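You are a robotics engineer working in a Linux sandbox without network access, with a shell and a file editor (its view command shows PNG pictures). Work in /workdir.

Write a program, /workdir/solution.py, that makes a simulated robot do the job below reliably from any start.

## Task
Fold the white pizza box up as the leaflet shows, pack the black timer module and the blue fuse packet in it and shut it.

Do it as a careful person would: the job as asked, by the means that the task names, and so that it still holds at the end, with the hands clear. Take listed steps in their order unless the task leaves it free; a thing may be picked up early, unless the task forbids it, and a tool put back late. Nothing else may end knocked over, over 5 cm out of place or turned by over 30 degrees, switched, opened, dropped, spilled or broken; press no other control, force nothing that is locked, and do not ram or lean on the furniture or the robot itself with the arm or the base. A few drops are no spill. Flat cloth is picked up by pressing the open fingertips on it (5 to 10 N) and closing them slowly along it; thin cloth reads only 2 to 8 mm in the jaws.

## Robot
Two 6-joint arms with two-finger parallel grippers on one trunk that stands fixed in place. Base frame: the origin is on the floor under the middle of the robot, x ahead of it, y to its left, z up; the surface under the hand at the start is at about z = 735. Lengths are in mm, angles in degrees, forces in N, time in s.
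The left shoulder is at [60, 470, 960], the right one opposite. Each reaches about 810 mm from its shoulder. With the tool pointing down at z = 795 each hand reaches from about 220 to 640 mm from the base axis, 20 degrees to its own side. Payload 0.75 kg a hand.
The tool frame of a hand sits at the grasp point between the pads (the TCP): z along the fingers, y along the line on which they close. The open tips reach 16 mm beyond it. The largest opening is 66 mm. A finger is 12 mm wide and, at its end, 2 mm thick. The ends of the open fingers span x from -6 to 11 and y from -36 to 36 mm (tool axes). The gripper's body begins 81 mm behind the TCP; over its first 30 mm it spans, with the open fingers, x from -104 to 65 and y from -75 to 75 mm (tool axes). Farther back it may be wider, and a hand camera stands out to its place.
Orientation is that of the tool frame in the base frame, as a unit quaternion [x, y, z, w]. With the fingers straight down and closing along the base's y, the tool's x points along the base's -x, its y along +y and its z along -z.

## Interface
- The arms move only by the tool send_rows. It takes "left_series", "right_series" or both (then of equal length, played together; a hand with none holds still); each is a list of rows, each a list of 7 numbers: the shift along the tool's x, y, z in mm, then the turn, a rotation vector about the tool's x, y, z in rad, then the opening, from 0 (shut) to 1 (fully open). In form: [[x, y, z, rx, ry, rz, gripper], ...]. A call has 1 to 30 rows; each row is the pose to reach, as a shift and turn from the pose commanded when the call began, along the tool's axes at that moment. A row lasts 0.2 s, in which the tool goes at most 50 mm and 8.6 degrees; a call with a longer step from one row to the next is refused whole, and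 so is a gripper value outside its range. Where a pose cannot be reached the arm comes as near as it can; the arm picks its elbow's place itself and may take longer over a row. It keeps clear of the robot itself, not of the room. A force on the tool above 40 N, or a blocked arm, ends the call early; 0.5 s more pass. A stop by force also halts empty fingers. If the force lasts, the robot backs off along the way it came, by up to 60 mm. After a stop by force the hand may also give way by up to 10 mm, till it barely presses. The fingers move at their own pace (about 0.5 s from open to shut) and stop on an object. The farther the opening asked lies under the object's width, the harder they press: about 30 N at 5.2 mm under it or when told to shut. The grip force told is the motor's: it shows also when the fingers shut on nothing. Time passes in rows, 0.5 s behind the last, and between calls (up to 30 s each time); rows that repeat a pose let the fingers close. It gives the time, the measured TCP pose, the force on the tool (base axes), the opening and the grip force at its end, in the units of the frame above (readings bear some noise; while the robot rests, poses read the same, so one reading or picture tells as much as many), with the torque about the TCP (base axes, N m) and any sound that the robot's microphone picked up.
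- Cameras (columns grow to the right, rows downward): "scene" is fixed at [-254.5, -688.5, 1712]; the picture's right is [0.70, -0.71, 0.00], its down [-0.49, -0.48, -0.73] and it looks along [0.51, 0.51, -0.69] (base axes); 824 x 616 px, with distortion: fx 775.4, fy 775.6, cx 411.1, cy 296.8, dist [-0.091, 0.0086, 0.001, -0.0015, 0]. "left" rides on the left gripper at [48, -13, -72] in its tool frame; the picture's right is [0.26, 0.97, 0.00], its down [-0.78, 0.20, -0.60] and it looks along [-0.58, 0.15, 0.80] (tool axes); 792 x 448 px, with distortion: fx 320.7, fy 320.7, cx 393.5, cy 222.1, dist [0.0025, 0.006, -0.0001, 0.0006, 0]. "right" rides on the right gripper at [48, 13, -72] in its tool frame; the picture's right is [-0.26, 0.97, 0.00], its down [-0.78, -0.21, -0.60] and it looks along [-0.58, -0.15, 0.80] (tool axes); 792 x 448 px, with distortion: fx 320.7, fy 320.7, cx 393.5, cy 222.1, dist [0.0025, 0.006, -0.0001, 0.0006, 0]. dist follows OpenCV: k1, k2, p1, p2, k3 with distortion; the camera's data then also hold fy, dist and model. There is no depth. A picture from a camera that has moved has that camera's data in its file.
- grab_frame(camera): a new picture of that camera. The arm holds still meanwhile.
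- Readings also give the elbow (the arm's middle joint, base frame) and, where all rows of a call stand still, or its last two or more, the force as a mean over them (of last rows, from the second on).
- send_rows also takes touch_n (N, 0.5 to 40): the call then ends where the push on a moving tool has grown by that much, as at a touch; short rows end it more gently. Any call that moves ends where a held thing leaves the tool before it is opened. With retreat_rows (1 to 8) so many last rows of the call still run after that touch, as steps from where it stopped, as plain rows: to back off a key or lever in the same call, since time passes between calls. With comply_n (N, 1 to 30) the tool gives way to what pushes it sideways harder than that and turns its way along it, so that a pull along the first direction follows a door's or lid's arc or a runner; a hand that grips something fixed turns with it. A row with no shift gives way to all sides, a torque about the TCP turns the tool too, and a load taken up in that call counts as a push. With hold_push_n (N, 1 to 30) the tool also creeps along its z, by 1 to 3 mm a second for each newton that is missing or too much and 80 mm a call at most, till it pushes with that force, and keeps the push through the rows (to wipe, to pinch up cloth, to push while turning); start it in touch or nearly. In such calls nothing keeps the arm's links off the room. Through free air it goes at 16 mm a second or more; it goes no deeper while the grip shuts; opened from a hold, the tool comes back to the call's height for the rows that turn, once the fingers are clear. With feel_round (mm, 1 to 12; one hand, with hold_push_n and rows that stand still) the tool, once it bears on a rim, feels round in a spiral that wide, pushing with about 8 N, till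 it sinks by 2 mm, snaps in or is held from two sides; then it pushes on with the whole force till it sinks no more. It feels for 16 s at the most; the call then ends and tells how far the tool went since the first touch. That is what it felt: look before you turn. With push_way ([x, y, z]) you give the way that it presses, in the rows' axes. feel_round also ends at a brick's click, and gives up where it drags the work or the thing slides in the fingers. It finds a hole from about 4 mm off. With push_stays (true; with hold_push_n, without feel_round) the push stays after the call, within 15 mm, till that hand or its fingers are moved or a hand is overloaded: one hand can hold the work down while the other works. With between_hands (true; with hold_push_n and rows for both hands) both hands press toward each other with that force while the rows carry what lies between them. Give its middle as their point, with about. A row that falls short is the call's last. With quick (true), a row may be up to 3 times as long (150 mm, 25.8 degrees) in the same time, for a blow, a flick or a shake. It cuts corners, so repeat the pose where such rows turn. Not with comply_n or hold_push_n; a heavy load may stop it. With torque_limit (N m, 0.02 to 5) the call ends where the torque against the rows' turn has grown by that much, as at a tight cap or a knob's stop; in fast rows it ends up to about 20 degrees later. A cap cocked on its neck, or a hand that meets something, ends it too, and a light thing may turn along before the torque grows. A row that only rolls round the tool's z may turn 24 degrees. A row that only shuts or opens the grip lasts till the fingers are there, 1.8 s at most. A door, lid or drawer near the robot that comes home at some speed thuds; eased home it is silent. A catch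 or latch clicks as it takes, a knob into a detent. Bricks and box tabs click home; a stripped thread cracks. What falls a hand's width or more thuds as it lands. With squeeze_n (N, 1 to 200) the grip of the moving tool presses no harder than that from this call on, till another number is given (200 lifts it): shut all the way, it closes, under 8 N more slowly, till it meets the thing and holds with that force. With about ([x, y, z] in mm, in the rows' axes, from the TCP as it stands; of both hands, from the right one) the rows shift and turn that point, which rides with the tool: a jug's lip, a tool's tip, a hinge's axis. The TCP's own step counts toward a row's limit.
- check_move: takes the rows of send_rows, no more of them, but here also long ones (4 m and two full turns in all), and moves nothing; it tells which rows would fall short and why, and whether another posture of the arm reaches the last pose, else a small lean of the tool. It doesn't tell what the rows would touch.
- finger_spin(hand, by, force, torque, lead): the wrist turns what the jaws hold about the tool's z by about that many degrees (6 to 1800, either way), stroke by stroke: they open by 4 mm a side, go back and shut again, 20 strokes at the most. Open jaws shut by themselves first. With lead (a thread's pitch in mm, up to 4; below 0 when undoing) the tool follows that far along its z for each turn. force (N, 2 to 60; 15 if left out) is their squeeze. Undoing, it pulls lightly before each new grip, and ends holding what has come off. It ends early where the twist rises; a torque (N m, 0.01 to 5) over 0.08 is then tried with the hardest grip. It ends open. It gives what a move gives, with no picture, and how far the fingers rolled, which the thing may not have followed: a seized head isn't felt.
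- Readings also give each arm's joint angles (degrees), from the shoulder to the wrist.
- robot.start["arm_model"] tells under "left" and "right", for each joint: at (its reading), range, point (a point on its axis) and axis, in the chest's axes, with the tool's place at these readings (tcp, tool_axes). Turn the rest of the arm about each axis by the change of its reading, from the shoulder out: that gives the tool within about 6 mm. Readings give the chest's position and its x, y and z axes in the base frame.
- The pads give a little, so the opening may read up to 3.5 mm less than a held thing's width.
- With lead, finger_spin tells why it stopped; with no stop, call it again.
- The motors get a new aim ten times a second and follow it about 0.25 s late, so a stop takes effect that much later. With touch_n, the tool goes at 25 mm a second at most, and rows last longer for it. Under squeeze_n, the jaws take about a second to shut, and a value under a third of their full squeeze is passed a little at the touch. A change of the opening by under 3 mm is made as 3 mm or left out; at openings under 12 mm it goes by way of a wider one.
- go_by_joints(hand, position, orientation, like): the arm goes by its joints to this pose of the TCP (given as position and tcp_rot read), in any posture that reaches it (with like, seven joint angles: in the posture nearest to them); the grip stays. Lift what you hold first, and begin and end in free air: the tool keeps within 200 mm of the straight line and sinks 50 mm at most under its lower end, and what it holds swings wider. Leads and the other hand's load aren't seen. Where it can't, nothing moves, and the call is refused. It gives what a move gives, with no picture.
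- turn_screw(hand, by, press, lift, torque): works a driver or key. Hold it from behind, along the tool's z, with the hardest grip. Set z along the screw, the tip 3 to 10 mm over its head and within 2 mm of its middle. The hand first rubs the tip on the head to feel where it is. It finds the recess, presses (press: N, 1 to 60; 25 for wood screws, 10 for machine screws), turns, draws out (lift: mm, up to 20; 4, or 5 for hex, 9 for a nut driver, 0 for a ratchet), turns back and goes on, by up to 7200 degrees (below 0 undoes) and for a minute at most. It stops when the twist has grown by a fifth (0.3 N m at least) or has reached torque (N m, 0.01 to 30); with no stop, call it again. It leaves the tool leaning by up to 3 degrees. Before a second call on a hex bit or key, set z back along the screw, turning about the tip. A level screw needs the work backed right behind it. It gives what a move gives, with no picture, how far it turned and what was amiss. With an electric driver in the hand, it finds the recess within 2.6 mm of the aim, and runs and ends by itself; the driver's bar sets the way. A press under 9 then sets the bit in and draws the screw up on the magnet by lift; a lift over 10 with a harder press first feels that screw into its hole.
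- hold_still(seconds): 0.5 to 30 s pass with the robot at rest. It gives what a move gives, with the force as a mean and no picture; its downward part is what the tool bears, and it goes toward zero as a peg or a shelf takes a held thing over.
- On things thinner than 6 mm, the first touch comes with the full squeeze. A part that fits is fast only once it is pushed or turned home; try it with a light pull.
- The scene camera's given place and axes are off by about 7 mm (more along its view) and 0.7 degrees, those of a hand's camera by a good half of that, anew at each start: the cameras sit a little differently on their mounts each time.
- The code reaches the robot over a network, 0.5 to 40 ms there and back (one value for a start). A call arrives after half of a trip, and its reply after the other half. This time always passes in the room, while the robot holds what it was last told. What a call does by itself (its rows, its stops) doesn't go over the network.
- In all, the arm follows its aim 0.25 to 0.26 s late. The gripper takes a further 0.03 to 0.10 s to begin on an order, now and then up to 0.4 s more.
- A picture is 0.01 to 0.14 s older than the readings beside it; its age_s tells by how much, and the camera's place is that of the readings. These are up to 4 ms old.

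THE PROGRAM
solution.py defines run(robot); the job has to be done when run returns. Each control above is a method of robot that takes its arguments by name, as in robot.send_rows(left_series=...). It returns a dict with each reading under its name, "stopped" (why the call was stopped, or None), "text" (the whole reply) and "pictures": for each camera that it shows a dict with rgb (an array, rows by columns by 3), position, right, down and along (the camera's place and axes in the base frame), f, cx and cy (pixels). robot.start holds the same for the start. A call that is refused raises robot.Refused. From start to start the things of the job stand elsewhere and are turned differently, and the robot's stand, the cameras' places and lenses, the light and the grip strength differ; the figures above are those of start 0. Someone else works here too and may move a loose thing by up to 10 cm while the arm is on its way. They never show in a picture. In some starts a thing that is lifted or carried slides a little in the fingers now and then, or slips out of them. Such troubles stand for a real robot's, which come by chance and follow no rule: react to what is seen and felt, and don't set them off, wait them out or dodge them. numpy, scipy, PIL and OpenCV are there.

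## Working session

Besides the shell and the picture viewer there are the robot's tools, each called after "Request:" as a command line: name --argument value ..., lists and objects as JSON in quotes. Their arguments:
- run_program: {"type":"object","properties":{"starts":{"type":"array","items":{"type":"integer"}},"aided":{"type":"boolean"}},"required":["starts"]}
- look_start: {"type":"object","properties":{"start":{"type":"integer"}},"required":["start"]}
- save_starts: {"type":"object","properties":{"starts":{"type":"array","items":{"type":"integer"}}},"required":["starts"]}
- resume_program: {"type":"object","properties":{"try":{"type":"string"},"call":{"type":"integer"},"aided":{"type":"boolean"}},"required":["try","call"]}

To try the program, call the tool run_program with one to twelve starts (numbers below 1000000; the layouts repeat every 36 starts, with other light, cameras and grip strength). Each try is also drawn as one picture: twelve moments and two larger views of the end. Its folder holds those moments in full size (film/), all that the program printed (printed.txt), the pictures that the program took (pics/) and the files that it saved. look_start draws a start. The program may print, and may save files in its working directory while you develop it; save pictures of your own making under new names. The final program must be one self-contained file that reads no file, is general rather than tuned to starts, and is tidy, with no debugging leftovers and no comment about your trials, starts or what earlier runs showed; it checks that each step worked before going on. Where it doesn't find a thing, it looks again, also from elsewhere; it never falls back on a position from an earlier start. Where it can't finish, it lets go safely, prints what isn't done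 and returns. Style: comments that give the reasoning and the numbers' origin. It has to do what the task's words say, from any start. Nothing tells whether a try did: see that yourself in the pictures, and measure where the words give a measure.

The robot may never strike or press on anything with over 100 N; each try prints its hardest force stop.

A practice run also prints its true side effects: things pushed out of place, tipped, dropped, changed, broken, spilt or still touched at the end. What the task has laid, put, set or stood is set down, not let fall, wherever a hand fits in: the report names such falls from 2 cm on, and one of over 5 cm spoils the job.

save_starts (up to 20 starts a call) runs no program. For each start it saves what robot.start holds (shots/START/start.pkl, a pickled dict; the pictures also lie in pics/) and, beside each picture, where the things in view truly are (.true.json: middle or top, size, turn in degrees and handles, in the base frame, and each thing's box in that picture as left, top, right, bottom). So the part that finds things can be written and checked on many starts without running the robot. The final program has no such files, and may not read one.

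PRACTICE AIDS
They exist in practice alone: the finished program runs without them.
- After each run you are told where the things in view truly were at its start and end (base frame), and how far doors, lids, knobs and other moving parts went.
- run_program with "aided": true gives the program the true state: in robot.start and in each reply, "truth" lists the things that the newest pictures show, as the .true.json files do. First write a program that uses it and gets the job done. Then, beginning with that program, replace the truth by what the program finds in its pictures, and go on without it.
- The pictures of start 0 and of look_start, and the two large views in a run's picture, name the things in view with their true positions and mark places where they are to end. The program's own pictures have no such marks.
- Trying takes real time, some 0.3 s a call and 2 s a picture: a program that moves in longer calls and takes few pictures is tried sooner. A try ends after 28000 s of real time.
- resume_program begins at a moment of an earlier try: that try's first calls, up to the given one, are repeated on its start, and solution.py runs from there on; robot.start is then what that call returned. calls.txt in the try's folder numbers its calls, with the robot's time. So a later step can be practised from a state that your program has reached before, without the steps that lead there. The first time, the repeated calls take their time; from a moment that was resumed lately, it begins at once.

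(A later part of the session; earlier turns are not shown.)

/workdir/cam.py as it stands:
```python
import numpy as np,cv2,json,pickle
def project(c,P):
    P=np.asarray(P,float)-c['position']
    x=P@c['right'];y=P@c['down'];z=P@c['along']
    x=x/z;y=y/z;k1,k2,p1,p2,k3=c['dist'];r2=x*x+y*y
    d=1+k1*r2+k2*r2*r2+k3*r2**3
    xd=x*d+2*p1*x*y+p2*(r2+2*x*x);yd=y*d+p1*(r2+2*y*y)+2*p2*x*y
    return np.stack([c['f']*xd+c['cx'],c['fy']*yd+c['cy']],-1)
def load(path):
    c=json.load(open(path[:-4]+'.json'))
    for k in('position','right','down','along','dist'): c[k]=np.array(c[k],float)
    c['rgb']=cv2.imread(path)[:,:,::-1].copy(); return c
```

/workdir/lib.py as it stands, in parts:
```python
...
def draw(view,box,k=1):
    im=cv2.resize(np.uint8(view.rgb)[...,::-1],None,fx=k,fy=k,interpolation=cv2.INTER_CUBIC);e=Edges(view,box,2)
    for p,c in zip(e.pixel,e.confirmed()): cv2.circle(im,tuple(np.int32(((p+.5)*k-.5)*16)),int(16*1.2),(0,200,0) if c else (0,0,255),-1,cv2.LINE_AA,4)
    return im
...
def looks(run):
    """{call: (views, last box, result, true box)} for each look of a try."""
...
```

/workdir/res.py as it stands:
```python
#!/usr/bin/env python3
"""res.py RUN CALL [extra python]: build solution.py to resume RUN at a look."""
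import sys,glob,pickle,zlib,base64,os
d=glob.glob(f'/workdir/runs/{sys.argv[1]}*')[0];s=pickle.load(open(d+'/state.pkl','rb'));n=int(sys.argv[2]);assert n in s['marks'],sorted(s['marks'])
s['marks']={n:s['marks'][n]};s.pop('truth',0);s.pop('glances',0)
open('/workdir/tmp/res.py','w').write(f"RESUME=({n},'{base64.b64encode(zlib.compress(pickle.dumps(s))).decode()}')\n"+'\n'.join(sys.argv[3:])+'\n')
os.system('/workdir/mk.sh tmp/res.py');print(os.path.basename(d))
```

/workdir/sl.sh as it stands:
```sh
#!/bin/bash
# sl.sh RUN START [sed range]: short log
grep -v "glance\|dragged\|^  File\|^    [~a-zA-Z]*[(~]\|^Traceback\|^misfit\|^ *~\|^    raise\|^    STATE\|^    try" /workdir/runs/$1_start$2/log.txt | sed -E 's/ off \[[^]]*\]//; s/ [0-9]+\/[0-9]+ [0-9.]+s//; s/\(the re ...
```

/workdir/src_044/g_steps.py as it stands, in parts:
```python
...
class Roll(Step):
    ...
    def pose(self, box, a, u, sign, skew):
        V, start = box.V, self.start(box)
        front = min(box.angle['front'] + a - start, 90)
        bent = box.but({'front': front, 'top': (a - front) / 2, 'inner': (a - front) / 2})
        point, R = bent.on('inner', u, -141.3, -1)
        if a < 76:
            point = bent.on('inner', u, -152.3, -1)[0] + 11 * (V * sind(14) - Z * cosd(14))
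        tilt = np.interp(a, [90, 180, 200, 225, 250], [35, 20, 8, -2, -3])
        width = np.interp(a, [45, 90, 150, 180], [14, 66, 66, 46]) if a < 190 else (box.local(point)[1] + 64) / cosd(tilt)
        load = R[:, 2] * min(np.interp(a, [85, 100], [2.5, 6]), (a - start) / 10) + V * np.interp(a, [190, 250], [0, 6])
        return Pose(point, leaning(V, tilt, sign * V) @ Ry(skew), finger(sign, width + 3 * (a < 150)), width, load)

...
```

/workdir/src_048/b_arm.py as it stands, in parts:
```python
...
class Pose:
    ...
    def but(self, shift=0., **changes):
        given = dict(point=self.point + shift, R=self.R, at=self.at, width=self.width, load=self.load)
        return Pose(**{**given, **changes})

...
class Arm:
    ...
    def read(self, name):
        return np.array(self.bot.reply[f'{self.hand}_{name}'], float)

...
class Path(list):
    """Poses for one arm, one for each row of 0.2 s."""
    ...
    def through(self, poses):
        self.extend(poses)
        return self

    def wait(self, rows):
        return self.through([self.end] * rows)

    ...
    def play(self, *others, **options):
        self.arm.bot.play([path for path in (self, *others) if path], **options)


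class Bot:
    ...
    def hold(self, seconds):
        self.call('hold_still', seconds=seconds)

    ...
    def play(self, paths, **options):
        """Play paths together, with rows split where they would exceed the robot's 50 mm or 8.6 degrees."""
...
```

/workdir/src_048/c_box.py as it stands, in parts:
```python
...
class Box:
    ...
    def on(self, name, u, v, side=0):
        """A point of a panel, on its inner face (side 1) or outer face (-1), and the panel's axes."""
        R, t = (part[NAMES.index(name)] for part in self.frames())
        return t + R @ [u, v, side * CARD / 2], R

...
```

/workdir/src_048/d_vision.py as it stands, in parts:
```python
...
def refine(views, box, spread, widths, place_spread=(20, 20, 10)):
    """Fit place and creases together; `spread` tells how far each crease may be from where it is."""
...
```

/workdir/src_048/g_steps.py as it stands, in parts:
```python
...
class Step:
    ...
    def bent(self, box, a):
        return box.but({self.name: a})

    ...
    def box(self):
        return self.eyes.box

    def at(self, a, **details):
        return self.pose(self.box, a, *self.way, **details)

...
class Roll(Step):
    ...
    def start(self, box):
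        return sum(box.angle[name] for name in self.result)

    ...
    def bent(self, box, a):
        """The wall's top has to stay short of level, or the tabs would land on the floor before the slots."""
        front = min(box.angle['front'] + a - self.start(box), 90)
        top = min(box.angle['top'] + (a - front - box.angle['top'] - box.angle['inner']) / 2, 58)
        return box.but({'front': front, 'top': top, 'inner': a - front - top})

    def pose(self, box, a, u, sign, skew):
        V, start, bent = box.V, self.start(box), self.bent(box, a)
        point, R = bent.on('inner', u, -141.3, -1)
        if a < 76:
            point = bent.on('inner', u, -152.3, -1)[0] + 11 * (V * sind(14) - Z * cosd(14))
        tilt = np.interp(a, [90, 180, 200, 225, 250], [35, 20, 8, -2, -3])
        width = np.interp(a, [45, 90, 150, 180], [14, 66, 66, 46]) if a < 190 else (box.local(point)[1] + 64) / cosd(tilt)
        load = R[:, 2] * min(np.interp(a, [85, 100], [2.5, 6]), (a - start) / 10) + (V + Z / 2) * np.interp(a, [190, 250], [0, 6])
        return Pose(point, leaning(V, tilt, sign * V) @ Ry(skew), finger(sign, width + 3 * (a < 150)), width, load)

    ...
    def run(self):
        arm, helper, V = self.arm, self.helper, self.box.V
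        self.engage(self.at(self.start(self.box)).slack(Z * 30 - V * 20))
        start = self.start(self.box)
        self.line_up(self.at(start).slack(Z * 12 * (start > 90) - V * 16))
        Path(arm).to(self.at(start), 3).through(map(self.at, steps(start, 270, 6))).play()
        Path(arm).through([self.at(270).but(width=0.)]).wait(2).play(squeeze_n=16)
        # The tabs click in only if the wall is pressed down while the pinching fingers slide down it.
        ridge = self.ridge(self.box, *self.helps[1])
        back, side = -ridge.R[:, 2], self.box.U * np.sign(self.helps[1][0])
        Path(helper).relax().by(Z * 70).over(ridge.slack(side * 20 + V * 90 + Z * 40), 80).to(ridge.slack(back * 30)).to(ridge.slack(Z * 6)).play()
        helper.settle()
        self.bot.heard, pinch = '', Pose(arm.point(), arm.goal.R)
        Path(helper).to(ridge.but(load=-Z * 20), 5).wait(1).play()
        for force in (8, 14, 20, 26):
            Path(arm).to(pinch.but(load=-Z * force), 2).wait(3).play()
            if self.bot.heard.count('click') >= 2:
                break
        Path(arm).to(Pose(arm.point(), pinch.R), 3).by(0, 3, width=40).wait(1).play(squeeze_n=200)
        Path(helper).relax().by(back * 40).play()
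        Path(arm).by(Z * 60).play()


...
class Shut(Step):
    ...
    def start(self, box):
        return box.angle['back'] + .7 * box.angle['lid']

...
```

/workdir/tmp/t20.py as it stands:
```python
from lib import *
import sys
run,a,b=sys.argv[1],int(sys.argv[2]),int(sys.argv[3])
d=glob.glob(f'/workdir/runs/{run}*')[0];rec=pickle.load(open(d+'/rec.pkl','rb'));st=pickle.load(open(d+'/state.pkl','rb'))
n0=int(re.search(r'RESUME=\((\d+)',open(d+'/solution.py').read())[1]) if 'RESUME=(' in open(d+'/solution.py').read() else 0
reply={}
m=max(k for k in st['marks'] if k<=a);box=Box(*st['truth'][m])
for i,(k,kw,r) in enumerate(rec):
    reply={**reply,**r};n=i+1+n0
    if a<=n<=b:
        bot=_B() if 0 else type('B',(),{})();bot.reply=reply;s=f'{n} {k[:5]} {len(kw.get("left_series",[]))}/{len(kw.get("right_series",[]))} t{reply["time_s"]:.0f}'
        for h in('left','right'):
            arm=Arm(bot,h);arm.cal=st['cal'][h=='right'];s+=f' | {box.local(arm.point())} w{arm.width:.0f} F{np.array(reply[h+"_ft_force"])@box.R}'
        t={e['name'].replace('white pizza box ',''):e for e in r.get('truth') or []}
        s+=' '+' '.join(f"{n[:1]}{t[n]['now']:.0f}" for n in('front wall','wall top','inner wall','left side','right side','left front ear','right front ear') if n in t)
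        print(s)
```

```bash
cd /workdir && python3 - <<'E'
import re
p='src/g_steps.py';s=open(p).read()
s=s.replace('''        """The wall's top has to stay short of level, or the tabs would land on the floor before the slots."""
        front = min(box.angle['front'] + a - self.start(box), 90)
        top = min(box.angle['top'] + (a - front - box.angle['top'] - box.angle['inner']) / 2, 58)''','''        front = min(box.angle['front'] + a - self.start(box), 90)
        top = min(box.angle['top'] + (a - front - box.angle['top'] - box.angle['inner']) * .6, 80)''')
s=s.replace('''        point, R = bent.on('inner', u, -141.3, -1)
''','''        point, R = bent.on('inner', u, -111.3 - np.interp(a, [190, 235], [31, 37]), -1)
''')
s=s.replace("+ (V + Z / 2) * np.interp(a, [190, 250], [0, 6])","+ V * np.interp(a, [190, 250], [0, 6])")
s=s.replace('''        Path(arm).through([self.at(270).but(width=0.)]).wait(2).play(squeeze_n=16)
''','''        Path(arm).through([self.at(270).but(width=0.)]).wait(5).play()
        for _ in range(3):
            if arm.width > 12:
                self.bot.hold(2)
        Path(arm).wait(2).play(squeeze_n=16)
''')
open(p,'w').write(s)
E
./res.py 048_start23 251 "LAST=3;fine(Roll,3)"; ./py tmp/t20.py 048_start4 446 463 | cut -c1-130;  ./py tmp/t20.py 048_start0 590 604 | cut -c1-130
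```

```text
048_start23
446 grab_ 0/0 t1034 | [ -1.3 222.4  86. ] w60 F[-0.2 -0.6  1.6] | [  1.  -56.3  66.1] w0 F[0.7 0.4 2.1] f89 w82 i97 l89 r89 l90 r9
447 send_ 0/6 t1036 | [ -1.8 223.3  85.2] w60 F[ 0.4 -1.   1.3] | [  1.4 -55.8  47. ] w0 F[-2.4 -4.3 23.8] f91 w82 i97 l89 r89 l91
448 grab_ 0/0 t1036 | [ -1.8 223.3  85.2] w60 F[ 0.4 -1.   1.3] | [  1.4 -55.8  47. ] w0 F[-2.4 -4.3 23.8] f91 w82 i97 l89 r89 l91
449 send_ 30/0 t1042 | [-0.6 24.3 84.4] w60 F[ 1.9 -5.4  1.6] | [  1.8 -56.1  47.4] w0 F[-2.9 -4.2 23.3] f91 w82 i97 l91 r91
450 send_ 6/0 t1044 | [-0.6 46.6 59.3] w60 F[ 1.5 -3.8  1.5] | [  1.5 -56.2  46.6] w0 F[-3.2 -3.4 22.4] f91 w82 i97 l91 r91
451 send_ 0/6 t1046 | [-0.1 47.2 59.6] w60 F[ 1.8 -2.6  1. ] | [  3.6 -87.   77.2] w0 F[-1.3 -0.8 -2.1] f89 w82 i97 l90 r90
452 send_ 3/0 t1047 | [-0.4 40.9 46.5] w60 F[ 1.4 -2.3  0.6] | [  4.2 -87.1  78. ] w0 F[-1.5 -0.  -2.5] f89 w82 i97 l90 r90
453 send_ 0/1 t1048 | [-0.3 40.4 46.5] w60 F[ 1.3 -4.2  1. ] | [  3.3 -86.4  78.8] w0 F[ 2.9  0.9 -1.3] f89 w82 i97 l90 r90
454 send_ 0/1 t1048 | [-0.5 41.  45.9] w60 F[ 1.3 -3.7  0.8] | [  2.2 -85.6  78.8] w0 F[ 2.3  0.8 -3. ] f89 w82 i97 l90 r90
455 send_ 0/1 t1049 | [-0.5 41.  45.9] w60 F[ 0.8 -3.6  1.1] | [  0.9 -85.5  78.7] w0 F[0.3 1.  1.6] f89 w82 i97 l90 r90
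456 send_ 2/2 t1050 | [ 0.1 40.7 46.1] w60 F[ 1.  -0.3 -0.1] | [  0.3 -62.5  74.5] w0 F[-2.5 -1.2  1.5] f89 w82 i97 l90 r90
457 send_ 2/2 t1051 | [-2.6 38.7 47.7] w60 F[-0.4  4.4 -1.1] | [  1.6 -54.4  70.2] w0 F[-2.8 -4.1  2.7] f89 w82 i97 l90 r90
458 send_ 2/2 t1052 | [-2.3 39.3 45.7] w60 F[-2.4 12.3  6.6] | [  3.1 -51.2  65.4] w0 F[ -4.  -10.2   5.6] f89 w82 i97 l90 r90
459 send_ 2/2 t1052 | [-1.8 40.1 45.5] w61 F[-1.9 13.8  6.8] | [  4.6 -51.   65.2] w0 F[ -7.8 -16.3  10.6] f89 w82 i97 l90 r90
460 send_ 2/2 t1054 | [-0.4 40.3 44.3] w61 F[-1.4 17.5 11.1] | [  5.7 -51.4  62.9] w0 F[-12.4 -21.5  22.7] f89 w82 i97 l90 r90
461 send_ 2/2 t1054 | [ 0.4 40.9 44.1] w64 F[-0.1  0.4 -0.5] | [  7.2 -51.   62.4] w0 F[ 0.8 -1.2 -0.1] f89 w82 i97 l90 r90
462 go_by 0/0 t1055 | [ 0.4 41.  44.1] w64 F[-0.7 -1.7  0.1] | [  7.1 -51.2  62.9] w0 F[-0.9 -1.7  0.2] f89 w82 i97 l90 r90
463 go_by 0/0 t1056 | [ 0.4 41.  44.1] w64 F[ 0.4 -0.6 -0.1] | [  6.8 -51.3  62.1] w0 F[ 0.6 -0.2  0.1] f89 w82 i97 l90 r90
590 grab_ 0/0 t1360 | [ -1.8 218.1  90.7] w60 F[0.2 0.7 1.3] | [ -1.7 -58.3  46.5] w0 F[-1.2 -0.8 19.4] f90 w84 i95 l89 r89 l90 r9
591 send_ 30/0 t1367 | [-2.2 21.1 86.7] w60 F[ 2.9 -5.1  0.5] | [ -2.  -58.1  46.7] w0 F[-1.2  0.1 20.4] f90 w84 i95 l90 r90
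592 send_ 6/0 t1369 | [-3.3 43.6 61.8] w60 F[ 1.7 -3.5  1.8] | [ -2.  -58.1  46.7] w0 F[-2.1 -1.7 20.2] f90 w84 i95 l90 r90
593 send_ 0/6 t1370 | [-3.7 44.  61.8] w60 F[ 0.9 -4.3  0.5] | [  0.6 -88.1  79.6] w1 F[ 0.7 -0.3 -1.8] f89 w84 i95 l90 r90
594 send_ 3/0 t1372 | [-3.5 37.9 48.3] w60 F[0.  0.3 3.9] | [  0.2 -88.3  79.3] w1 F[ 1.   0.1 -2.4] f89 w84 i95 l90 r90
595 send_ 0/1 t1372 | [-3.2 37.5 47.7] w60 F[ 0.2 -1.1  3.5] | [ -0.1 -87.8  79.9] w1 F[-2.3 -1.4  1.2] f89 w84 i95 l90 r90
596 send_ 0/1 t1373 | [-3.3 37.3 47.8] w60 F[ 0.2 -0.6  3.3] | [ -0.4 -88.7  76.9] w1 F[-1.4 -1.2  1.1] f89 w84 i95 l90 r90
597 send_ 0/1 t1374 | [-3.3 37.3 47.8] w60 F[-0.5 -1.5  3.7] | [ -0.6 -87.8  78.4] w1 F[ 0.4 -0.3 -2.1] f89 w84 i95 l90 r90
598 send_ 2/2 t1375 | [-3.6 36.6 47.7] w60 F[ 1.4 -1.4  1.9] | [ -0.9 -65.1  73.3] w1 F[-1.2 -1.9  0.4] f89 w84 i95 l90 r90
599 send_ 2/2 t1376 | [-4.  36.6 46.9] w60 F[-1.4  8.1  4.9] | [  0.3 -58.1  68.7] w0 F[-1.8 -6.2  2.5] f89 w84 i95 l90 r90
600 send_ 2/2 t1377 | [-3.9 37.4 46.4] w60 F[-4.  16.6  9.9] | [ -0.1 -54.3  64.3] w0 F[ -6.5 -15.    7.5] f89 w84 i95 l90 r90
601 send_ 2/2 t1378 | [-2.2 38.3 46.6] w61 F[-5.3 18.3  7.6] | [  1.4 -53.   64. ] w0 F[ -8.3 -22.4  15.5] f89 w84 i95 l90 r90
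602 send_ 2/2 t1379 | [-1.6 39.  46.5] w61 F[-5.2 19.9 14.5] | [  3.7 -52.3  63.8] w0 F[-11.1 -27.2  25.4] f89 w84 i95 l90 r90
603 send_ 2/2 t1380 | [ 2.  40.1 44.9] w64 F[0.7 0.6 2.4] | [  7.3 -51.1  62.6] w1 F[-0.5 -3.2  4.9] f89 w84 i95 l90 r90
604 go_by 0/0 t1380 | [ 1.7 39.8 45.1] w64 F[ 1.1  0.2 -0.7] | [  7.3 -51.1  62.6] w1 F[-2.1 -3.   2.8] f89 w84 i95 l90 r90
```

Request:
resume_program --try "048_start23" --call 251 --aided true

```text
start 23: the program ran to its end; ended at 675 s after 64 calls; force stops 1, the hardest at 42 N; side effects: none; picture: runs/049_start23/film.png
truly, at the start (base frame, mm): white pizza box middle [312.0, 29.0, 736.0], turned -6.0 degrees; black timer module middle [283.0, -278.0, 752.0], turned 109.0 degrees; white pizza box inside top [312.0, 31.0, 738.0], turned -6.0 degrees; blue fuse packet middle [359.0, -251.0, 752.0], turned 109.0 degrees; white pizza box right side middle [424.0, 17.0, 736.0], turned to 0.0 degrees (shut 90.0, open 0.0); white pizza box back wall middle [320.0, 112.0, 736.0], turned to -0.0 degrees (shut 90.0, open 0.0); white pizza box front wall middle [303.0, -54.0, 736.0], turned to -0.0 degrees (shut 90.0, open 0.0); small goods board middle [326.0, -263.0, 739.0], turned 109.0 degrees; white pizza box right back ear middle [433.0, 100.0, 736.0], turned to 0.0 degrees (shut 90.0, open 0.0); white pizza box right front ear middle [416.0, -68.0, 736.0], turned to -0.0 degrees (shut 90.0, open 0.0); white pizza box wall top middle [301.0, -79.0, 736.0], turned to -0.0 degrees (shut 90.0, open 0.0); white pizza box inner wall middle [298.0, -103.0, 736.0], turned to 0.0 degrees (shut 90.0, open 0.0); yellow towel middle [559.0, -387.0, 759.0], its own corners [[577.0, -303.0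, 738.0], [633.0, -393.0, 740.0], [591.0, -537.0, 748.0], [582.0, -322.0, 775.0]], 24% lying open; white pizza box left side middle [199.0, 40.0, 736.0], turned to -0.0 degrees (shut 90.0, open 0.0); white pizza box lid middle [328.0, 189.0, 736.0], turned to -0.0 degrees (shut 90.0, open 0.0); white pizza box left back ear middle [208.0, 122.0, 736.0], turned to 0.0 degrees (shut 90.0, open 0.0)
truly, at the end (base frame, mm): white pizza box middle [375.0, -4.0, 737.0], turned -41.0 degrees; black timer module middle [283.0, -278.0, 752.0], turned 109.0 degrees; white pizza box inside top [376.0, -2.0, 738.0], turned -41.0 degrees; blue fuse packet middle [359.0, -251.0, 752.0], turned 109.0 degrees; white pizza box wall top middle [337.0, -48.0, 780.0], turned to 80.6 degrees (shut 90.0, open 0.0); white pizza box inner wall middle [339.0, -45.0, 759.0], turned to 98.4 degrees (shut 90.0, open 0.0); white pizza box front wall middle [335.0, -51.0, 758.0], turned to 89.4 degrees (shut 90.0, open 0.0); white pizza box right front ear middle [386.0, -90.0, 759.0], turned to 89.5 degrees (shut 90.0, open 0.0); white pizza box left side middle [306.0, 56.0, 758.0], turned to 88.7 degrees (shut 90.0, open 0.0); white pizza box right side middle [445.0, -64.0, 758.0], turned to 88.7 degrees (shut 90.0, open 0.0); white pizza box right back ear middle [465.0, -3.0, 758.0], turned to 88.7 degrees (shut 90.0, open 0.0); white pizza box left back ear middle [363.0, 85.0, 758.0], turned to 88.3 degrees (shut 90.0, open 0.0); white pizza box back wall middle [430.0, 59.0, 737.0], turned to -0.0 degrees (shut 90.0, open 0.0); small goods board middle [326.0, -263.0, 739.0], turned 109.0 degrees; white pizza box lid middle [481.0, 118.0, 737.0], turned to 0.1 degrees (shut 90.0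, open 0.0); white pizza box left lid wing middle [405.0, 188.0, 737.0], turned to 1.3 degrees (shut 90.0, open 0.0)
truly, parts that move: white pizza box right side turns from 90 (shut) to 0 (open) degrees: 0 at the start, 0 to 143 on the way, 88.7 at the end; white pizza box back wall turns from 90 (shut) to 0 (open) degrees: -0 at the start, -4.7 to 13.9 on the way, -0 at the end; white pizza box front wall turns from 90 (shut) to 0 (open) degrees: -0 at the start, -0.1 to 92 on the way, 89.4 at the end; white pizza box right back ear turns from 90 (shut) to 0 (open) degrees: 0 at the start, -19.7 to 152.3 on the way, 88.7 at the end; white pizza box right front ear turns from 90 (shut) to 0 (open) degrees: -0 at the start, -19.7 to 145.8 on the way, 89.5 at the end; white pizza box wall top turns from 90 (shut) to 0 (open) degrees: -0 at the start, -0 to 93.5 on the way, 80.6 at the end; white pizza box inner wall turns from 90 (shut) to 0 (open) degrees: 0 at the start, 0 to 105.2 on the way, 98.4 at the end; white pizza box left side turns from 90 (shut) to 0 (open) degrees: -0 at the start, -0 to 139.6 on the way, 88.7 at the end
~~^^^^^^^^^^^^^
  File "solution.py", line 1341, in perform
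    self.run()
    ~~~~~~~~^^
  File "solution.py", line 2099, in run
    if stop: raise Enough
             ^^^^^^^^^^^^
<run_path>.Enough
```

```bash
cd /workdir && grep -v glance runs/049_start23/log.txt | cut -c1-150 | head; ./py tmp/t20.py 049_start23 270 316 | cut -d'|' -f1,3 | cut -c1-120
```

```text
  look 256 fr=18 si-=83 fe-=85 be-=88 si+=84 fe+=85 be+=89 |[381.4  -1.  -40.5] off [-0.1  0.1 -0.1] fr-3 376/391 0.2s 
goal [380.   0. -40.] 3
STEP roll front 2 ['right', (20, 1, 15), [((0, 30), 300, 40, -90), (-72, 25, 1, -10)]]
  [stopped] 281 stopped in row 3 (right hand): the held thing left the tool; the commanded pose is now the measured one
  [stopped] 282 stopped (right hand): the held thing left the tool; the commanded pose is now the measured one
  [key] 308 heard click, click
  try: main(_Spy(robot))
         ~~~~^^^^^^^^^^^^^
  File "solution.py", line 2086, in main
    STATE['stage']=i;J.finish(stages[i],sum(stages[i+1:],[]));print(f"-- stage {i} done, robot {J.bot.reply['time_s']:.0f} s, real {time.time()-_T0:.0
270 send_ 0/3 t627 | [  20.6 -108.9   63.3] w46 F[ 0.3 -4.   1.8] f66 w8 i7 l83 r84 l85 r85
271 send_ 0/3 t628 | [ 21.  -91.5  64.4] w66 F[ 0.1 -4.3  1.9] f84 w8 i7 l82 r84 l88 r89
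272 send_ 0/3 t629 | [ 20.7 -79.1  63.4] w66 F[ 0.5 -5.2  2.5] f91 w12 i9 l82 r83 l94 r95
273 send_ 0/3 t630 | [ 20.5 -69.   60.3] w66 F[ 1.3 -5.5  4.9] f92 w24 i13 l82 r83 l103 r106
274 send_ 0/3 t631 | [ 20.  -63.1  53.5] w66 F[-0.3 -2.4  5.8] f92 w41 i13 l82 r83 l103 r106
275 send_ 0/3 t632 | [ 20.9 -56.5  45.4] w57 F[ 2.8 -6.4  8. ] f92 w57 i16 l82 r83 l101 r104
276 send_ 0/3 t633 | [ 20.2 -50.   39.7] w46 F[ 0.  -6.8 10.2] f91 w58 i38 l84 r84 l99 r99
277 send_ 0/3 t634 | [ 20.3 -48.4  31.7] w41 F[ 1.  -1.9  5.8] f91 w62 i57 l86 r86 l95 r95
278 send_ 0/3 t636 | [ 19.5 -49.   21.1] w38 F[-0.7 -2.1  3. ] f87 w81 i58 l88 r88 l89 r89
279 send_ 0/3 t637 | [ 19.6 -49.8  13.4] w33 F[ 0.1 -2.7  3.8] f88 w90 i60 l89 r89 l89 r89
280 send_ 0/3 t638 | [ 18.9 -52.1  11.3] w23 F[1.4 5.5 1.1] f88 w94 i66 l90 r90 l90 r90
281 send_ 0/3 t640 | [ 18.9 -58.6  11. ] w11 F[-0.2  1.9 -0.3] f90 w74 i104 l88 r88 l90 r90
282 go_by 0/0 t641 | [ 18.9 -58.6  11. ] w11 F[0.3 1.2 1. ] f90 w74 i104 l88 r88 l90 r90
283 go_by 0/0 t642 | [ 18.4 -58.7  10.8] w11 F[ 2.   5.2 -0.6] f90 w74 i104 l88 r88 l90 r90
284 send_ 0/3 t643 | [ 18.3 -59.3  10.3] w9 F[0.3 2.4 0.3] f90 w75 i105 l88 r88 l90 r90
285 send_ 0/3 t644 | [ 18.7 -59.   11.1] w9 F[ 0.4  2.6 -0.1] f90 w75 i105 l88 r88 l90 r90
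286 send_ 0/2 t645 | [ 18.7 -59.   11.1] w9 F[-0.1  2.1 -0.5] f90 w75 i105 l88 r88 l90 r90
287 send_ 3/0 t646 | [ 18.7 -59.   11.1] w9 F[-0.1  2.3  0.7] f90 w75 i105 l88 r88 l90 r90
288 send_ 3/0 t647 | [ 18.7 -59.   11.1] w9 F[0.9 2.8 0. ] f90 w75 i105 l88 r88 l90 r90
289 send_ 3/0 t648 | [ 18.7 -59.   11.1] w9 F[-0.3  2.  -0.6] f90 w75 i105 l88 r88 l90 r90
290 send_ 3/0 t650 | [ 18.7 -59.   11.1] w9 F[ 0.1  1.1 -0.8] f90 w75 i105 l88 r88 l90 r90
291 send_ 3/0 t651 | [ 18.7 -59.   11.1] w9 F[0.7 1.8 0.5] f90 w75 i105 l88 r88 l90 r90
292 send_ 3/0 t652 | [ 18.7 -58.7  12. ] w9 F[0.6 2.8 0.4] f90 w75 i105 l88 r88 l90 r90
293 send_ 3/0 t653 | [ 18.7 -59.3  11.6] w9 F[ 0.3  1.5 -0.4] f90 w75 i105 l88 r88 l90 r90
294 send_ 3/0 t654 | [ 18.7 -59.3  11.6] w9 F[ 0.4  2.3 -0.6] f90 w75 i105 l88 r88 l90 r90
295 send_ 3/0 t655 | [ 18.7 -59.3  11.6] w9 F[ 0.5  1.5 -0.2] f90 w75 i105 l88 r88 l90 r90
296 send_ 3/0 t656 | [ 18.7 -59.3  11.6] w9 F[1.4 2.2 0.4] f90 w75 i105 l88 r88 l90 r90
297 send_ 3/0 t658 | [ 18.7 -59.3  11.6] w9 F[0.3 1.2 0. ] f90 w75 i105 l88 r88 l90 r90
298 send_ 3/0 t659 | [ 18.7 -59.3  11.6] w9 F[0.4 0.7 0. ] f90 w75 i105 l88 r88 l90 r90
299 send_ 3/0 t660 | [ 18.7 -59.3  11.6] w9 F[0.4 1.5 0.3] f90 w75 i105 l88 r88 l90 r90
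300 send_ 1/0 t660 | [ 18.7 -59.3  11.6] w9 F[-0.   1.7  0.1] f90 w75 i105 l88 r88 l90 r90
301 send_ 1/0 t661 | [ 18.7 -59.3  11.6] w9 F[0.2 1.5 0. ] f90 w75 i105 l88 r88 l90 r90
302 send_ 1/0 t662 | [ 18.7 -58.9  12.5] w9 F[ 0.9  2.6 -0.5] f90 w75 i105 l88 r88 l90 r90
303 send_ 1/0 t662 | [ 18.7 -58.9  12.5] w9 F[-0.1  1.1 -0.2] f90 w75 i105 l88 r88 l90 r90
304 send_ 3/0 t664 | [ 18.1 -59.1  12.4] w9 F[-0.6  1.1  0.2] f90 w75 i105 l88 r88 l90 r90
305 send_ 3/0 t665 | [ 18.1 -59.1  12.4] w9 F[-0.3  0.7 -0.4] f90 w75 i105 l88 r88 l90 r90
306 send_ 0/3 t666 | [ 17.9 -60.5  10.7] w9 F[ 0.8  0.7 10.6] f90 w77 i103 l89 r89 l90 r90
307 send_ 0/2 t667 | [ 17.9 -60.5  10.7] w9 F[ 0.8  0.4 11.2] f90 w79 i102 l89 r89 l90 r90
308 send_ 0/3 t668 | [ 18.2 -60.4  10.6] w9 F[ 1.2  0.8 18.1] f90 w80 i101 l89 r89 l90 r90
309 send_ 0/2 t669 | [ 18.2 -60.4  10.6] w9 F[ 0.7  2.  18. ] f91 w80 i100 l89 r89 l90 r90
310 send_ 0/3 t670 | [ 17.8 -60.1  10.3] w9 F[ 0.9  0.1 -3.7] f90 w80 i100 l89 r89 l90 r90
311 send_ 0/3 t671 | [ 17.7 -59.3  10.3] w40 F[ 0.3  1.5 -0.7] f90 w80 i98 l89 r89 l90 r90
312 send_ 0/1 t672 | [ 17.7 -58.6  10.7] w40 F[ 0.8  0.6 -2. ] f90 w80 i98 l89 r89 l90 r90
313 send_ 3/0 t673 | [ 16.5 -58.3  11.7] w40 F[ 0.2  1.8 -1.8] f89 w81 i98 l89 r89 l90 r90
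314 send_ 1/0 t674 | [ 16.5 -58.3  11.7] w40 F[ 1.5  1.7 -0.7] f89 w81 i98 l89 r89 l90 r90
315 send_ 0/3 t675 | [ 17.2 -59.4  69.3] w40 F[-0.3  0.2 -1.6] f89 w81 i98 l89 r89 l90 r90
```

```bash
cd /workdir && cp -r src src_049 && sed -i "s/for n in('front wall','wall top','inner wall','left side','right side','left front ear','right front ear') if n in t)/for n in(('front wall','wall top','inner wall','left side','right side','left front ear','right front ear') if len(sys.argv)<5 else ('back wall','lid','lid flap','left lid wing','right lid wing','left side','right side')) if n in t)/; s/f\"{n\[:1\]}{t\[n\]\['now'\]:.0f}\"/f\"{''.join(w[0] for w in n.split())}{t[n]['now']:.0f}\"/" tmp/t20.py && ./py tmp/t20.py 048_start4 447 463 s | sed -E 's/F\[[^]]*\] \|/|/; s/ +/ /g' | cut -c1-170; ./sl.sh 048 33 | grep -A1 -m1 "STEP shut"; ./py tmp/t20.py 048_start33 517 536 s | sed -E 's/ +/ /g' | cut -c1-170
```

```text
447 send_ 0/6 t1036 | [ -1.8 223.3 85.2] w60 | [ 1.4 -55.8 47. ] w0 F[-2.4 -4.3 23.8] l1 lf50 llw99 rlw95 ls89 rs89
448 grab_ 0/0 t1036 | [ -1.8 223.3 85.2] w60 | [ 1.4 -55.8 47. ] w0 F[-2.4 -4.3 23.8] l1 lf50 llw99 rlw95 ls89 rs89
449 send_ 30/0 t1042 | [-0.6 24.3 84.4] w60 | [ 1.8 -56.1 47.4] w0 F[-2.9 -4.2 23.3] bw91 l53 lf50 llw99 rlw95
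450 send_ 6/0 t1044 | [-0.6 46.6 59.3] w60 | [ 1.5 -56.2 46.6] w0 F[-3.2 -3.4 22.4] bw91 l60 lf50 llw99 rlw95
451 send_ 0/6 t1046 | [-0.1 47.2 59.6] w60 | [ 3.6 -87. 77.2] w0 F[-1.3 -0.8 -2.1] bw91 l59 lf47 llw99 rlw95
452 send_ 3/0 t1047 | [-0.4 40.9 46.5] w60 | [ 4.2 -87.1 78. ] w0 F[-1.5 -0. -2.5] bw91 l71 lf47 llw99 rlw95
453 send_ 0/1 t1048 | [-0.3 40.4 46.5] w60 | [ 3.3 -86.4 78.8] w0 F[ 2.9 0.9 -1.3] bw91 l71 lf47 llw99 rlw95
454 send_ 0/1 t1048 | [-0.5 41. 45.9] w60 | [ 2.2 -85.6 78.8] w0 F[ 2.3 0.8 -3. ] bw91 l71 lf47 llw99 rlw95
455 send_ 0/1 t1049 | [-0.5 41. 45.9] w60 | [ 0.9 -85.5 78.7] w0 F[0.3 1. 1.6] bw91 l71 lf47 llw99 rlw95
456 send_ 2/2 t1050 | [ 0.1 40.7 46.1] w60 | [ 0.3 -62.5 74.5] w0 F[-2.5 -1.2 1.5] bw91 l71 lf47 llw99 rlw95
457 send_ 2/2 t1051 | [-2.6 38.7 47.7] w60 | [ 1.6 -54.4 70.2] w0 F[-2.8 -4.1 2.7] bw90 l72 lf62 llw99 rlw95
458 send_ 2/2 t1052 | [-2.3 39.3 45.7] w60 | [ 3.1 -51.2 65.4] w0 F[ -4. -10.2 5.6] bw86 l78 lf74 llw99 rlw95
459 send_ 2/2 t1052 | [-1.8 40.1 45.5] w61 | [ 4.6 -51. 65.2] w0 F[ -7.8 -16.3 10.6] bw85 l79 lf72 llw99 rlw95
460 send_ 2/2 t1054 | [-0.4 40.3 44.3] w61 | [ 5.7 -51.4 62.9] w0 F[-12.4 -21.5 22.7] bw85 l80 lf70 llw98 rlw95
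461 send_ 2/2 t1054 | [ 0.4 40.9 44.1] w64 | [ 7.2 -51. 62.4] w0 F[ 0.8 -1.2 -0.1] bw86 l80 lf62 llw98 rlw95
462 go_by 0/0 t1055 | [ 0.4 41. 44.1] w64 | [ 7.1 -51.2 62.9] w0 F[-0.9 -1.7 0.2] bw86 l80 lf60 llw98 rlw95
463 go_by 0/0 t1056 | [ 0.4 41. 44.1] w64 | [ 6.8 -51.3 62.1] w0 F[ 0.6 -0.2 0.1] bw86 l80 lf59 llw98 rlw95
STEP shut lid 8 ['left',(1,15),[(1,-15)]]
 look 521 fr=89 to=87 in=92 ba=87 li=94 fl=86 si-=90 fe-=90 be-=90 wi-=91 si+=90 fe+=90 be+=89 wi+=96 |[401.3 -42.8 29.2] fr+10 to+3 in+6 ba-10 li+11 
517 send_ 8/0 t1235 | [ 2.6 36.2 27.9] w65 F[ 0.8 -1. 19.2] | [ 2.8 -75.6 56.7] w0 F[ 1. 1.1 -1.3] bw91 l93 lf88 rlw96 rs90
518 hold_ 0/0 t1245 | [ 2.2 37.1 27.3] w65 F[ 0.1 0. 20. ] | [ 4. -76.7 58.8] w0 F[ 1. -0.3 -1.2] bw90 l93 lf87 rlw96 rs90
519 send_ 10/0 t1248 | [ 1.3 47.9 81.1] w64 F[ 1.2 -4.4 -2.4] | [ 4. -76.5 59.8] w0 F[ 1.4 0.5 -1.4] bw87 l94 lf86 rlw96 rs90
520 send_ 30/30 t1254 | [103. 139.4 270.6] w64 F[-0.7 1.1 -2.4] | [-77.2 -56.3 210.2] w66 F[3.6 1.3 1. ] bw87 l94 lf86 llw91 rlw96 ls90
521 send_ 2/2 t1255 | [103.4 139.5 270.6] w64 F[ 0.1 -0.6 -1.6] | [-77.2 -56.3 210.2] w66 F[ 3.7 0.9 -0.2] bw87 l94 lf86 llw91 rlw96 ls90
522 grab_ 0/0 t1255 | [103.4 139.5 270.6] w64 F[ 0.1 -0.6 -1.6] | [-77.2 -56.3 210.2] w66 F[ 3.7 0.9 -0.2] bw87 l94 lf86 llw91 rlw96 ls90
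523 grab_ 0/0 t1255 | [103.4 139.5 270.6] w64 F[ 0.1 -0.6 -1.6] | [-77.2 -56.3 210.2] w66 F[ 3.7 0.9 -0.2] bw87 l94 lf86 llw91 rlw96 ls90
524 send_ 30/30 t1264 | [ 6.8 50.4 91.8] w60 F[-0. -0.4 0.9] | [ -1.2 -64.3 68.3] w0 F[-0.8 -0.7 1.2] bw87 l94 lf86 llw91 rlw96
525 send_ 3/3 t1266 | [ 0.4 56.1 71.6] w60 F[ 0.2 -1.1 1.4] | [ -1.3 -64.3 67.6] w0 F[-2.3 0. 1.2] bw87 l94 lf86 llw91 rlw96
526 grab_ 0/0 t1266 | [ 0.4 56.1 71.6] w60 F[ 0.2 -1.1 1.4] | [ -1.3 -64.3 67.6] w0 F[-2.3 0. 1.2] bw87 l94 lf86 llw91 rlw96
527 send_ 0/6 t1267 | [ 0.3 56.7 69.6] w60 F[-0.7 1.1 2.1] | [-16.8 -71.4 22.4] w0 F[0.8 0.1 1.6] bw87 l94 lf86 llw91 ls90
528 grab_ 0/0 t1267 | [ 0.3 56.7 69.6] w60 F[-0.7 1.1 2.1] | [-16.8 -71.4 22.4] w0 F[0.8 0.1 1.6] bw87 l94 lf86 llw91 ls90
529 send_ 15/0 t1271 | [ 1.5 34.1 64. ] w60 F[ 0.5 -6.2 -1.6] | [-18. -72.3 20.9] w0 F[0.9 0.3 2. ] bw87 l94 lf86 rlw96 ls90
530 send_ 0/6 t1273 | [ 1.5 34.4 63.6] w60 F[ 0.2 -5.3 -2. ] | [ 1.8 -98. 79.3] w0 F[ 0.7 0.3 -2.1] bw87 l94 lf86 llw91 rlw96
531 send_ 3/0 t1274 | [ 1.9 23.7 62.1] w59 F[-0.4 -1.9 4.7] | [ 2.4 -98.1 79.8] w0 F[ 0. 0. -2.2] bw90 l91 lf89 llw91 rlw96
532 send_ 0/1 t1274 | [ 1.9 23.7 61.9] w59 F[ 0.6 -2.6 4.8] | [ 0.5 -97.4 79.6] w0 F[ 3.1 -0.2 -2.8] bw90 l91 lf89 llw91 rlw96
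533 send_ 0/1 t1275 | [ 1.9 23.4 62.9] w59 F[-0.5 -2.3 4. ] | [ -0.5 -96.5 78.9] w0 F[ 1.4 -0.4 1.2] bw90 l91 lf89 llw91 rlw96
534 send_ 0/1 t1276 | [ 1.7 23.4 62.9] w59 F[-0.1 -3.5 3.9] | [ -0.8 -96.1 77. ] w0 F[0.6 0.1 0.9] bw90 l91 lf89 llw91 rlw96
535 send_ 2/2 t1277 | [ 1.7 24. 62.5] w60 F[-0.5 3.3 3.5] | [ -1.6 -69.9 71.4] w0 F[ 1. -0.6 1.2] bw89 l91 lf89 llw91 rlw96
536 send_ 2/2 t1278 | [ 0.3 19. 66.4] w60 F[-0.3 5. 0.4] | [ -5.1 -50.3 67.8] w0 F[-2. -0.3 1.3] bw87 l90 lf89 llw91 rlw96
```

```bash
cd /workdir; cat lib.py tmp/t7.py tmp/t8.py; ./sl.sh 048 33 | tail -8
```

```text
import glob
exec(''.join(open(f).read() for f in sorted(glob.glob('/workdir/src/[a-y]_*.py'))))
import pickle,json,time,sys
np.set_printoptions(precision=1,suppress=True,linewidth=200)
from cam import load
def draw(view,box,k=1):
    im=cv2.resize(np.uint8(view.rgb)[...,::-1],None,fx=k,fy=k,interpolation=cv2.INTER_CUBIC);e=Edges(view,box,2)
    for p,c in zip(e.pixel,e.confirmed()): cv2.circle(im,tuple(np.int32(((p+.5)*k-.5)*16)),int(16*1.2),(0,200,0) if c else (0,0,255),-1,cv2.LINE_AA,4)
    return im
class Replay:
    """Plays back a recorded try, whatever the arguments."""
    class Refused(Exception): pass
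    def __init__(s,run):
        s.dir=sorted(glob.glob(f'/workdir/runs/{run}*'))[0]; s.rec=pickle.load(open(s.dir+'/rec.pkl','rb')); s.i=0
        s.pics=[p for p in sorted(glob.glob(s.dir+'/pics/*.png'),key=lambda p:int(p.split('/')[-1].split('_')[0])) if not p.split('/')[-1].startswith('000')]; s.k=0
        s.start=dict(s.rec[0][2])
    def __getattr__(s,name):
        def f(**kw):
            while s.rec[s.i][0]!=name and (name=='grab_frame' or s.rec[s.i][0]!='grab_frame'): s.i+=1
            k,a,r=s.rec[s.i]
            if k!=name: return dict(s.last)
            if name=='send_rows':
                while s.i+1<len(s.rec) and s.rec[s.i+1][0]=='send_rows': s.i+=1
                k,a,r=s.rec[s.i]
            s.i+=1; r=dict(r)
            if name=='grab_frame': r['pictures']={a['camera']:load(s.pics[s.k])}; s.k+=1
            else: s.last=r
            return r
        return f
def frames_of(run):
    """All grabbed pictures of a try: (call, camera, picture, last readings, truth so far)."""
    r=Replay(run); out=[]; reply={}; truth={}
    for i,(k,a,x) in enumerate(r.rec):
        reply={**reply,**x}
        for e in x.get('truth') or []: truth={**truth,e['name'].replace('white pizza box ',''):dict(e,n=i+1)}
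        if k=='grab_frame': out.append((i+1,a['camera'],r.pics[r.k],reply,truth)); r.k+=1
    return out
class _B: pass
def looks(run):
    """{call: (views, last box, result, true box)} for each look of a try."""
    d=sorted(glob.glob(f'/workdir/runs/{run}*'))[0];st=pickle.load(open(d+'/state.pkl','rb'));F=frames_of(run);out={}
    n0=min(st['marks']) if not F or F[0][0]<min(st['marks']) and 'RESUME=(' in open(d+'/solution.py').read() else 0
    n0=int(re.search(r'RESUME=\((\d+)',open(d+'/solution.py').read())[1]) if n0 else 0
    def view(n):
        (_,c,p,reply,_),=[f for f in F if f[0]+n0==n];bot=_B();bot.reply=reply;arm=Arm(bot,c);arm.cal=st['cal'][c=='right'];return View(load(p),*arm.camera())
    for n,(place,angle,result,stage) in st['marks'].items():
        try: out[n]=([view(n+1),view(n+2)],Box(place,angle),result,Box(*st['truth'][n]) if n in st.get('truth',{}) else None)
        except ValueError: pass
    return out
from lib import *
L=looks(sys.argv[1]);rows=[]
for n in sys.argv[2:]:
    views,box,result,true=L[int(n)];b=track(views,box,result);print(box.angle,result,{k:round(a) for k,a in true.angle.items()},b and {k:round(a) for k,a in b.angle.items()})
    true=refine(views,true,{},(2,1.5));print(merit(views,true),b and merit(views,b))
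    rows.append(np.hstack([draw(v,true) for v in views]))
cv2.imwrite('tmp/o.png',np.vstack(rows))
from lib import *
from multiprocessing import Pool
def one(run):
    L=looks(run);out=[];prev=None;T=time.process_time()
    for n,(views,box,result,true) in L.items():
        if sys.argv[2:] and str(n) not in sys.argv[2:]: continue
        if prev is not None and max(abs(box.angle[k]-prev.angle[k]) for k in NAMES)>12: box=box.but(prev.angle)
        prev=true;b=track(views,box,result)
        if b is None: out.append(f'{run} {n} LOST');continue
        c,e=agreement(views,b);d=difference(b.place,true.place);bad=[k for k in NAMES if abs(b.angle[k]-true.angle[k])>(9 if k in('top','inner') else 4)]
        if bad or norm(d*SLIDE_MM)>5: out.append(f"{run} {n} {d} "+' '.join(f'{k}{b.angle[k]-true.angle[k]:+.0f}({true.angle[k]:.0f})' for k in bad)+f' {c.sum():.0f}/{e.sum()}')
    return '\n'.join(out+[f'{run}: {len(L)} looks {time.process_time()-T:.0f} s'])
with Pool(2) as p:
    for t in p.imap(one,[d.split('/')[-1] for d in sorted(glob.glob(f'runs/{sys.argv[1]}*'))]): print(t)
STEP shut lid 8 ['left',(1,15),[(1,-15)]]
 look 521 fr=89 to=87 in=92 ba=87 li=94 fl=86 si-=90 fe-=90 be-=90 wi-=91 si+=90 fe+=90 be+=89 wi+=96 |[401.3 -42.8 29.2] fr+10 to+3 in+6 ba-10 li+11 
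STEP shut lid 10 ['left',(1,0),[(1,-30)]]
 [stopped] 542 stopped in row 7 (left hand): the force on the tool passed its limit at 44 N 
Trying again: stopped in row 7 (left hand): the force on the tool passed its limit at 44 N 
 look 546 fr=89 to=87 in=92 ba=87 li=94 fl=86 si-=90 fe-=90 be-=89 wi-=91 si+=90 fe+=90 be+=89 wi+=95 |[409.5 -50.7 31.6] fr-19 to-42 in-95 ba+7 li-4 
-- stage 8 done,robot 1294 s,real 1418 s
 look 550 fr=89 to=87 in=92 ba=87 li=94 fl=86 si-=90 fe-=90 be-=89 wi-=91 si+=90 fe+=90 be+=89 wi+=95 |[409.5 -50.7 31.6] fr-19 to-43 in-96 ba+9 li-6 
```

```bash
cd /workdir && OMP_NUM_THREADS=1 ./py tmp/t7.py 048_start33 521 | cut -c1-600 && ./py - <<'E'
from lib import *
a=cv2.imread('tmp/o.png')
rows=[a]
for run,n in(('048_start4',465),('048_start0',631)):
    views,box,result,true=looks(run)[n];true=refine(views,true,{},(2,1.5));rows.append(np.hstack([draw(v,true) for v in views]))
cv2.imwrite('tmp/o.png',np.vstack(rows))
E
```

```text
{'base': 0.0, 'front': np.float64(89.11946500941609), 'top': np.float64(90.68467198344462), 'inner': np.float64(98.0), 'back': np.float64(44.06320576646196), 'lid': np.float64(3.819725455107869), 'flap': np.float64(52.34145647099092), 'side-': np.float64(89.54100933907112), 'front ear-': np.float64(90.05164614916266), 'back ear-': np.float64(89.2972868467499), 'wing-': np.float64(91.98228715004204), 'side+': np.float64(89.22973139125628), 'front ear+': np.float64(90.0210325020902), 'back ear+': np.float64(89.1131239027313), 'wing+': np.float64(95.57880602715034)} {'back': 88.0, 'lid': 92.0, 'f
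283.29267709604585 265.3074285529866
```

View /workdir/tmp/o.png

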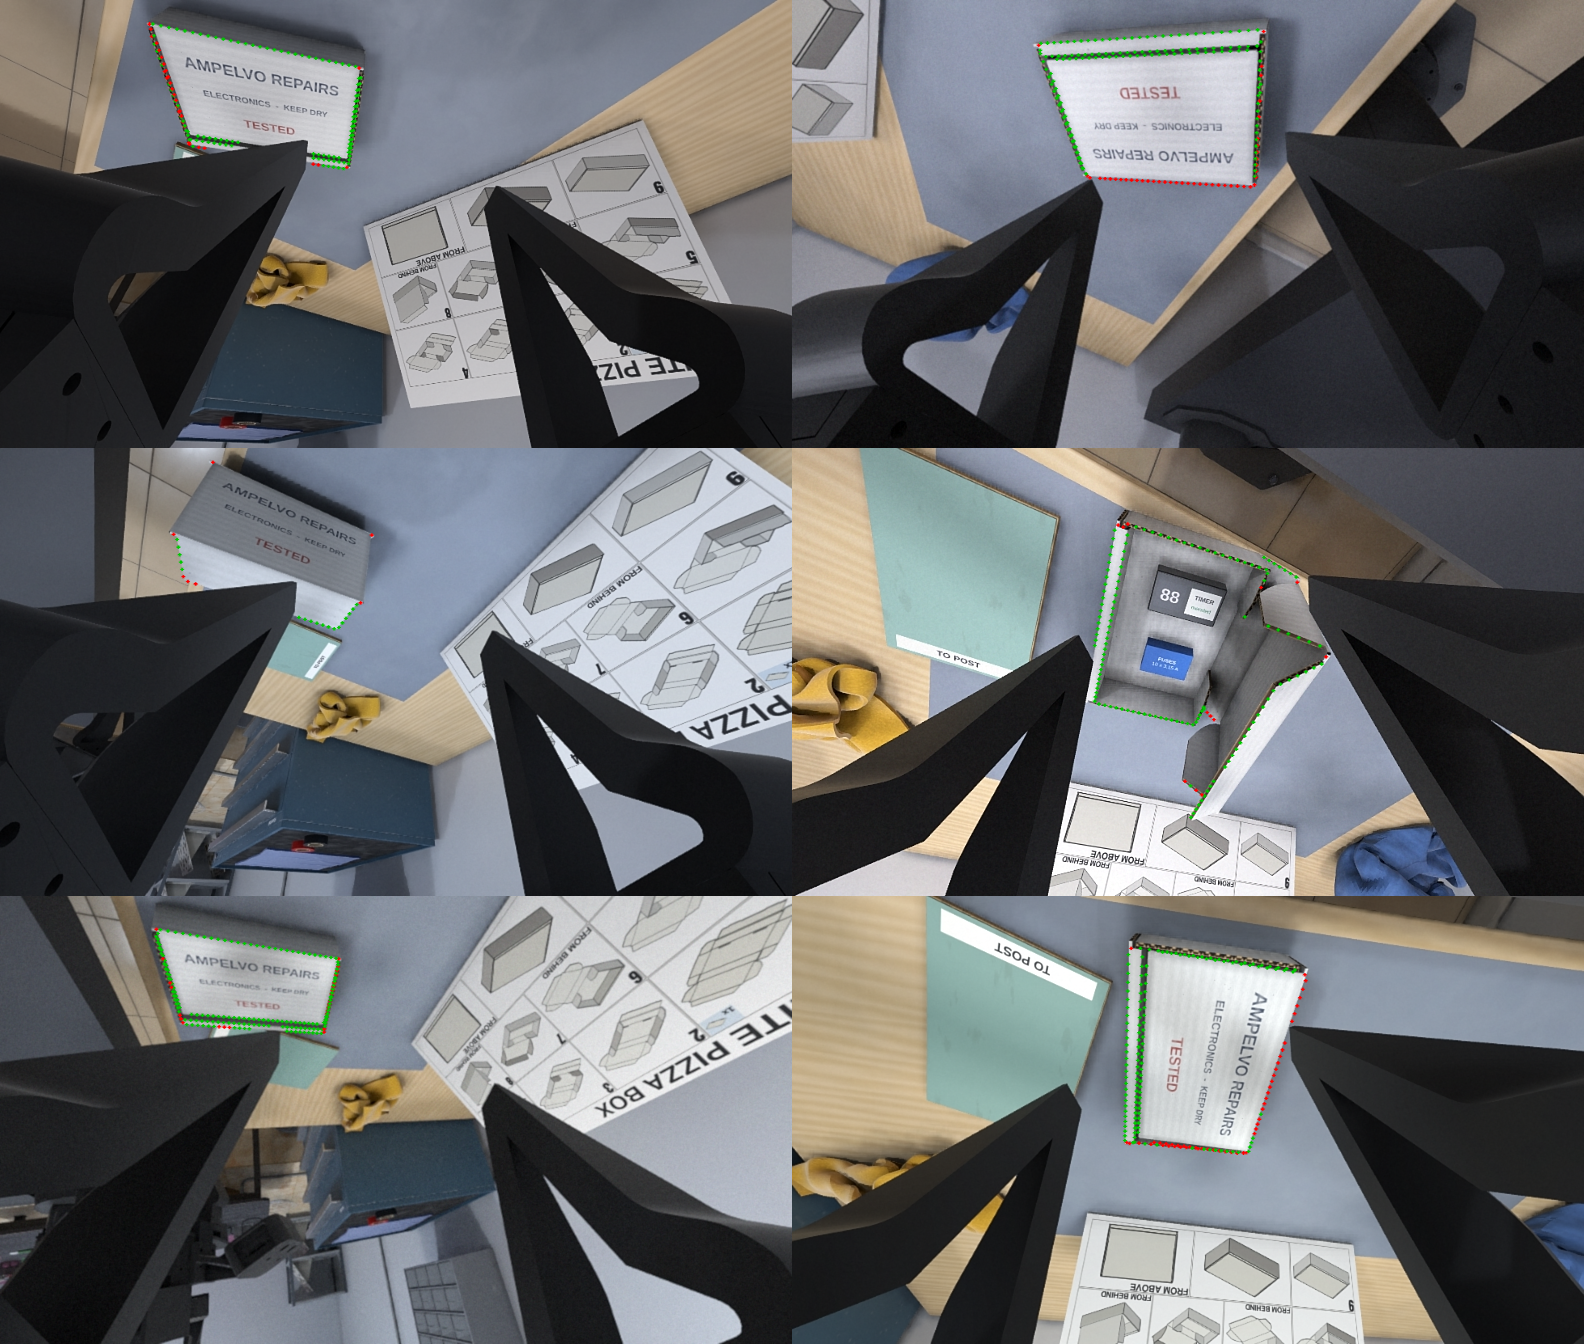

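```bash
cd /workdir && ./py - <<'E'
from lib import *
views,box,result,true=looks('048_start33')[521];true=refine(views,true,{},(2,1.5))
a=draw(views[1],true,4)[4*5:4*200,4*235:4*490];b=draw(views[0],true,4)[4*5:4*200,4*135:4*390]
cv2.imwrite('tmp/o.png',np.vstack([a,b]))
E
```

```text
(no output)
```

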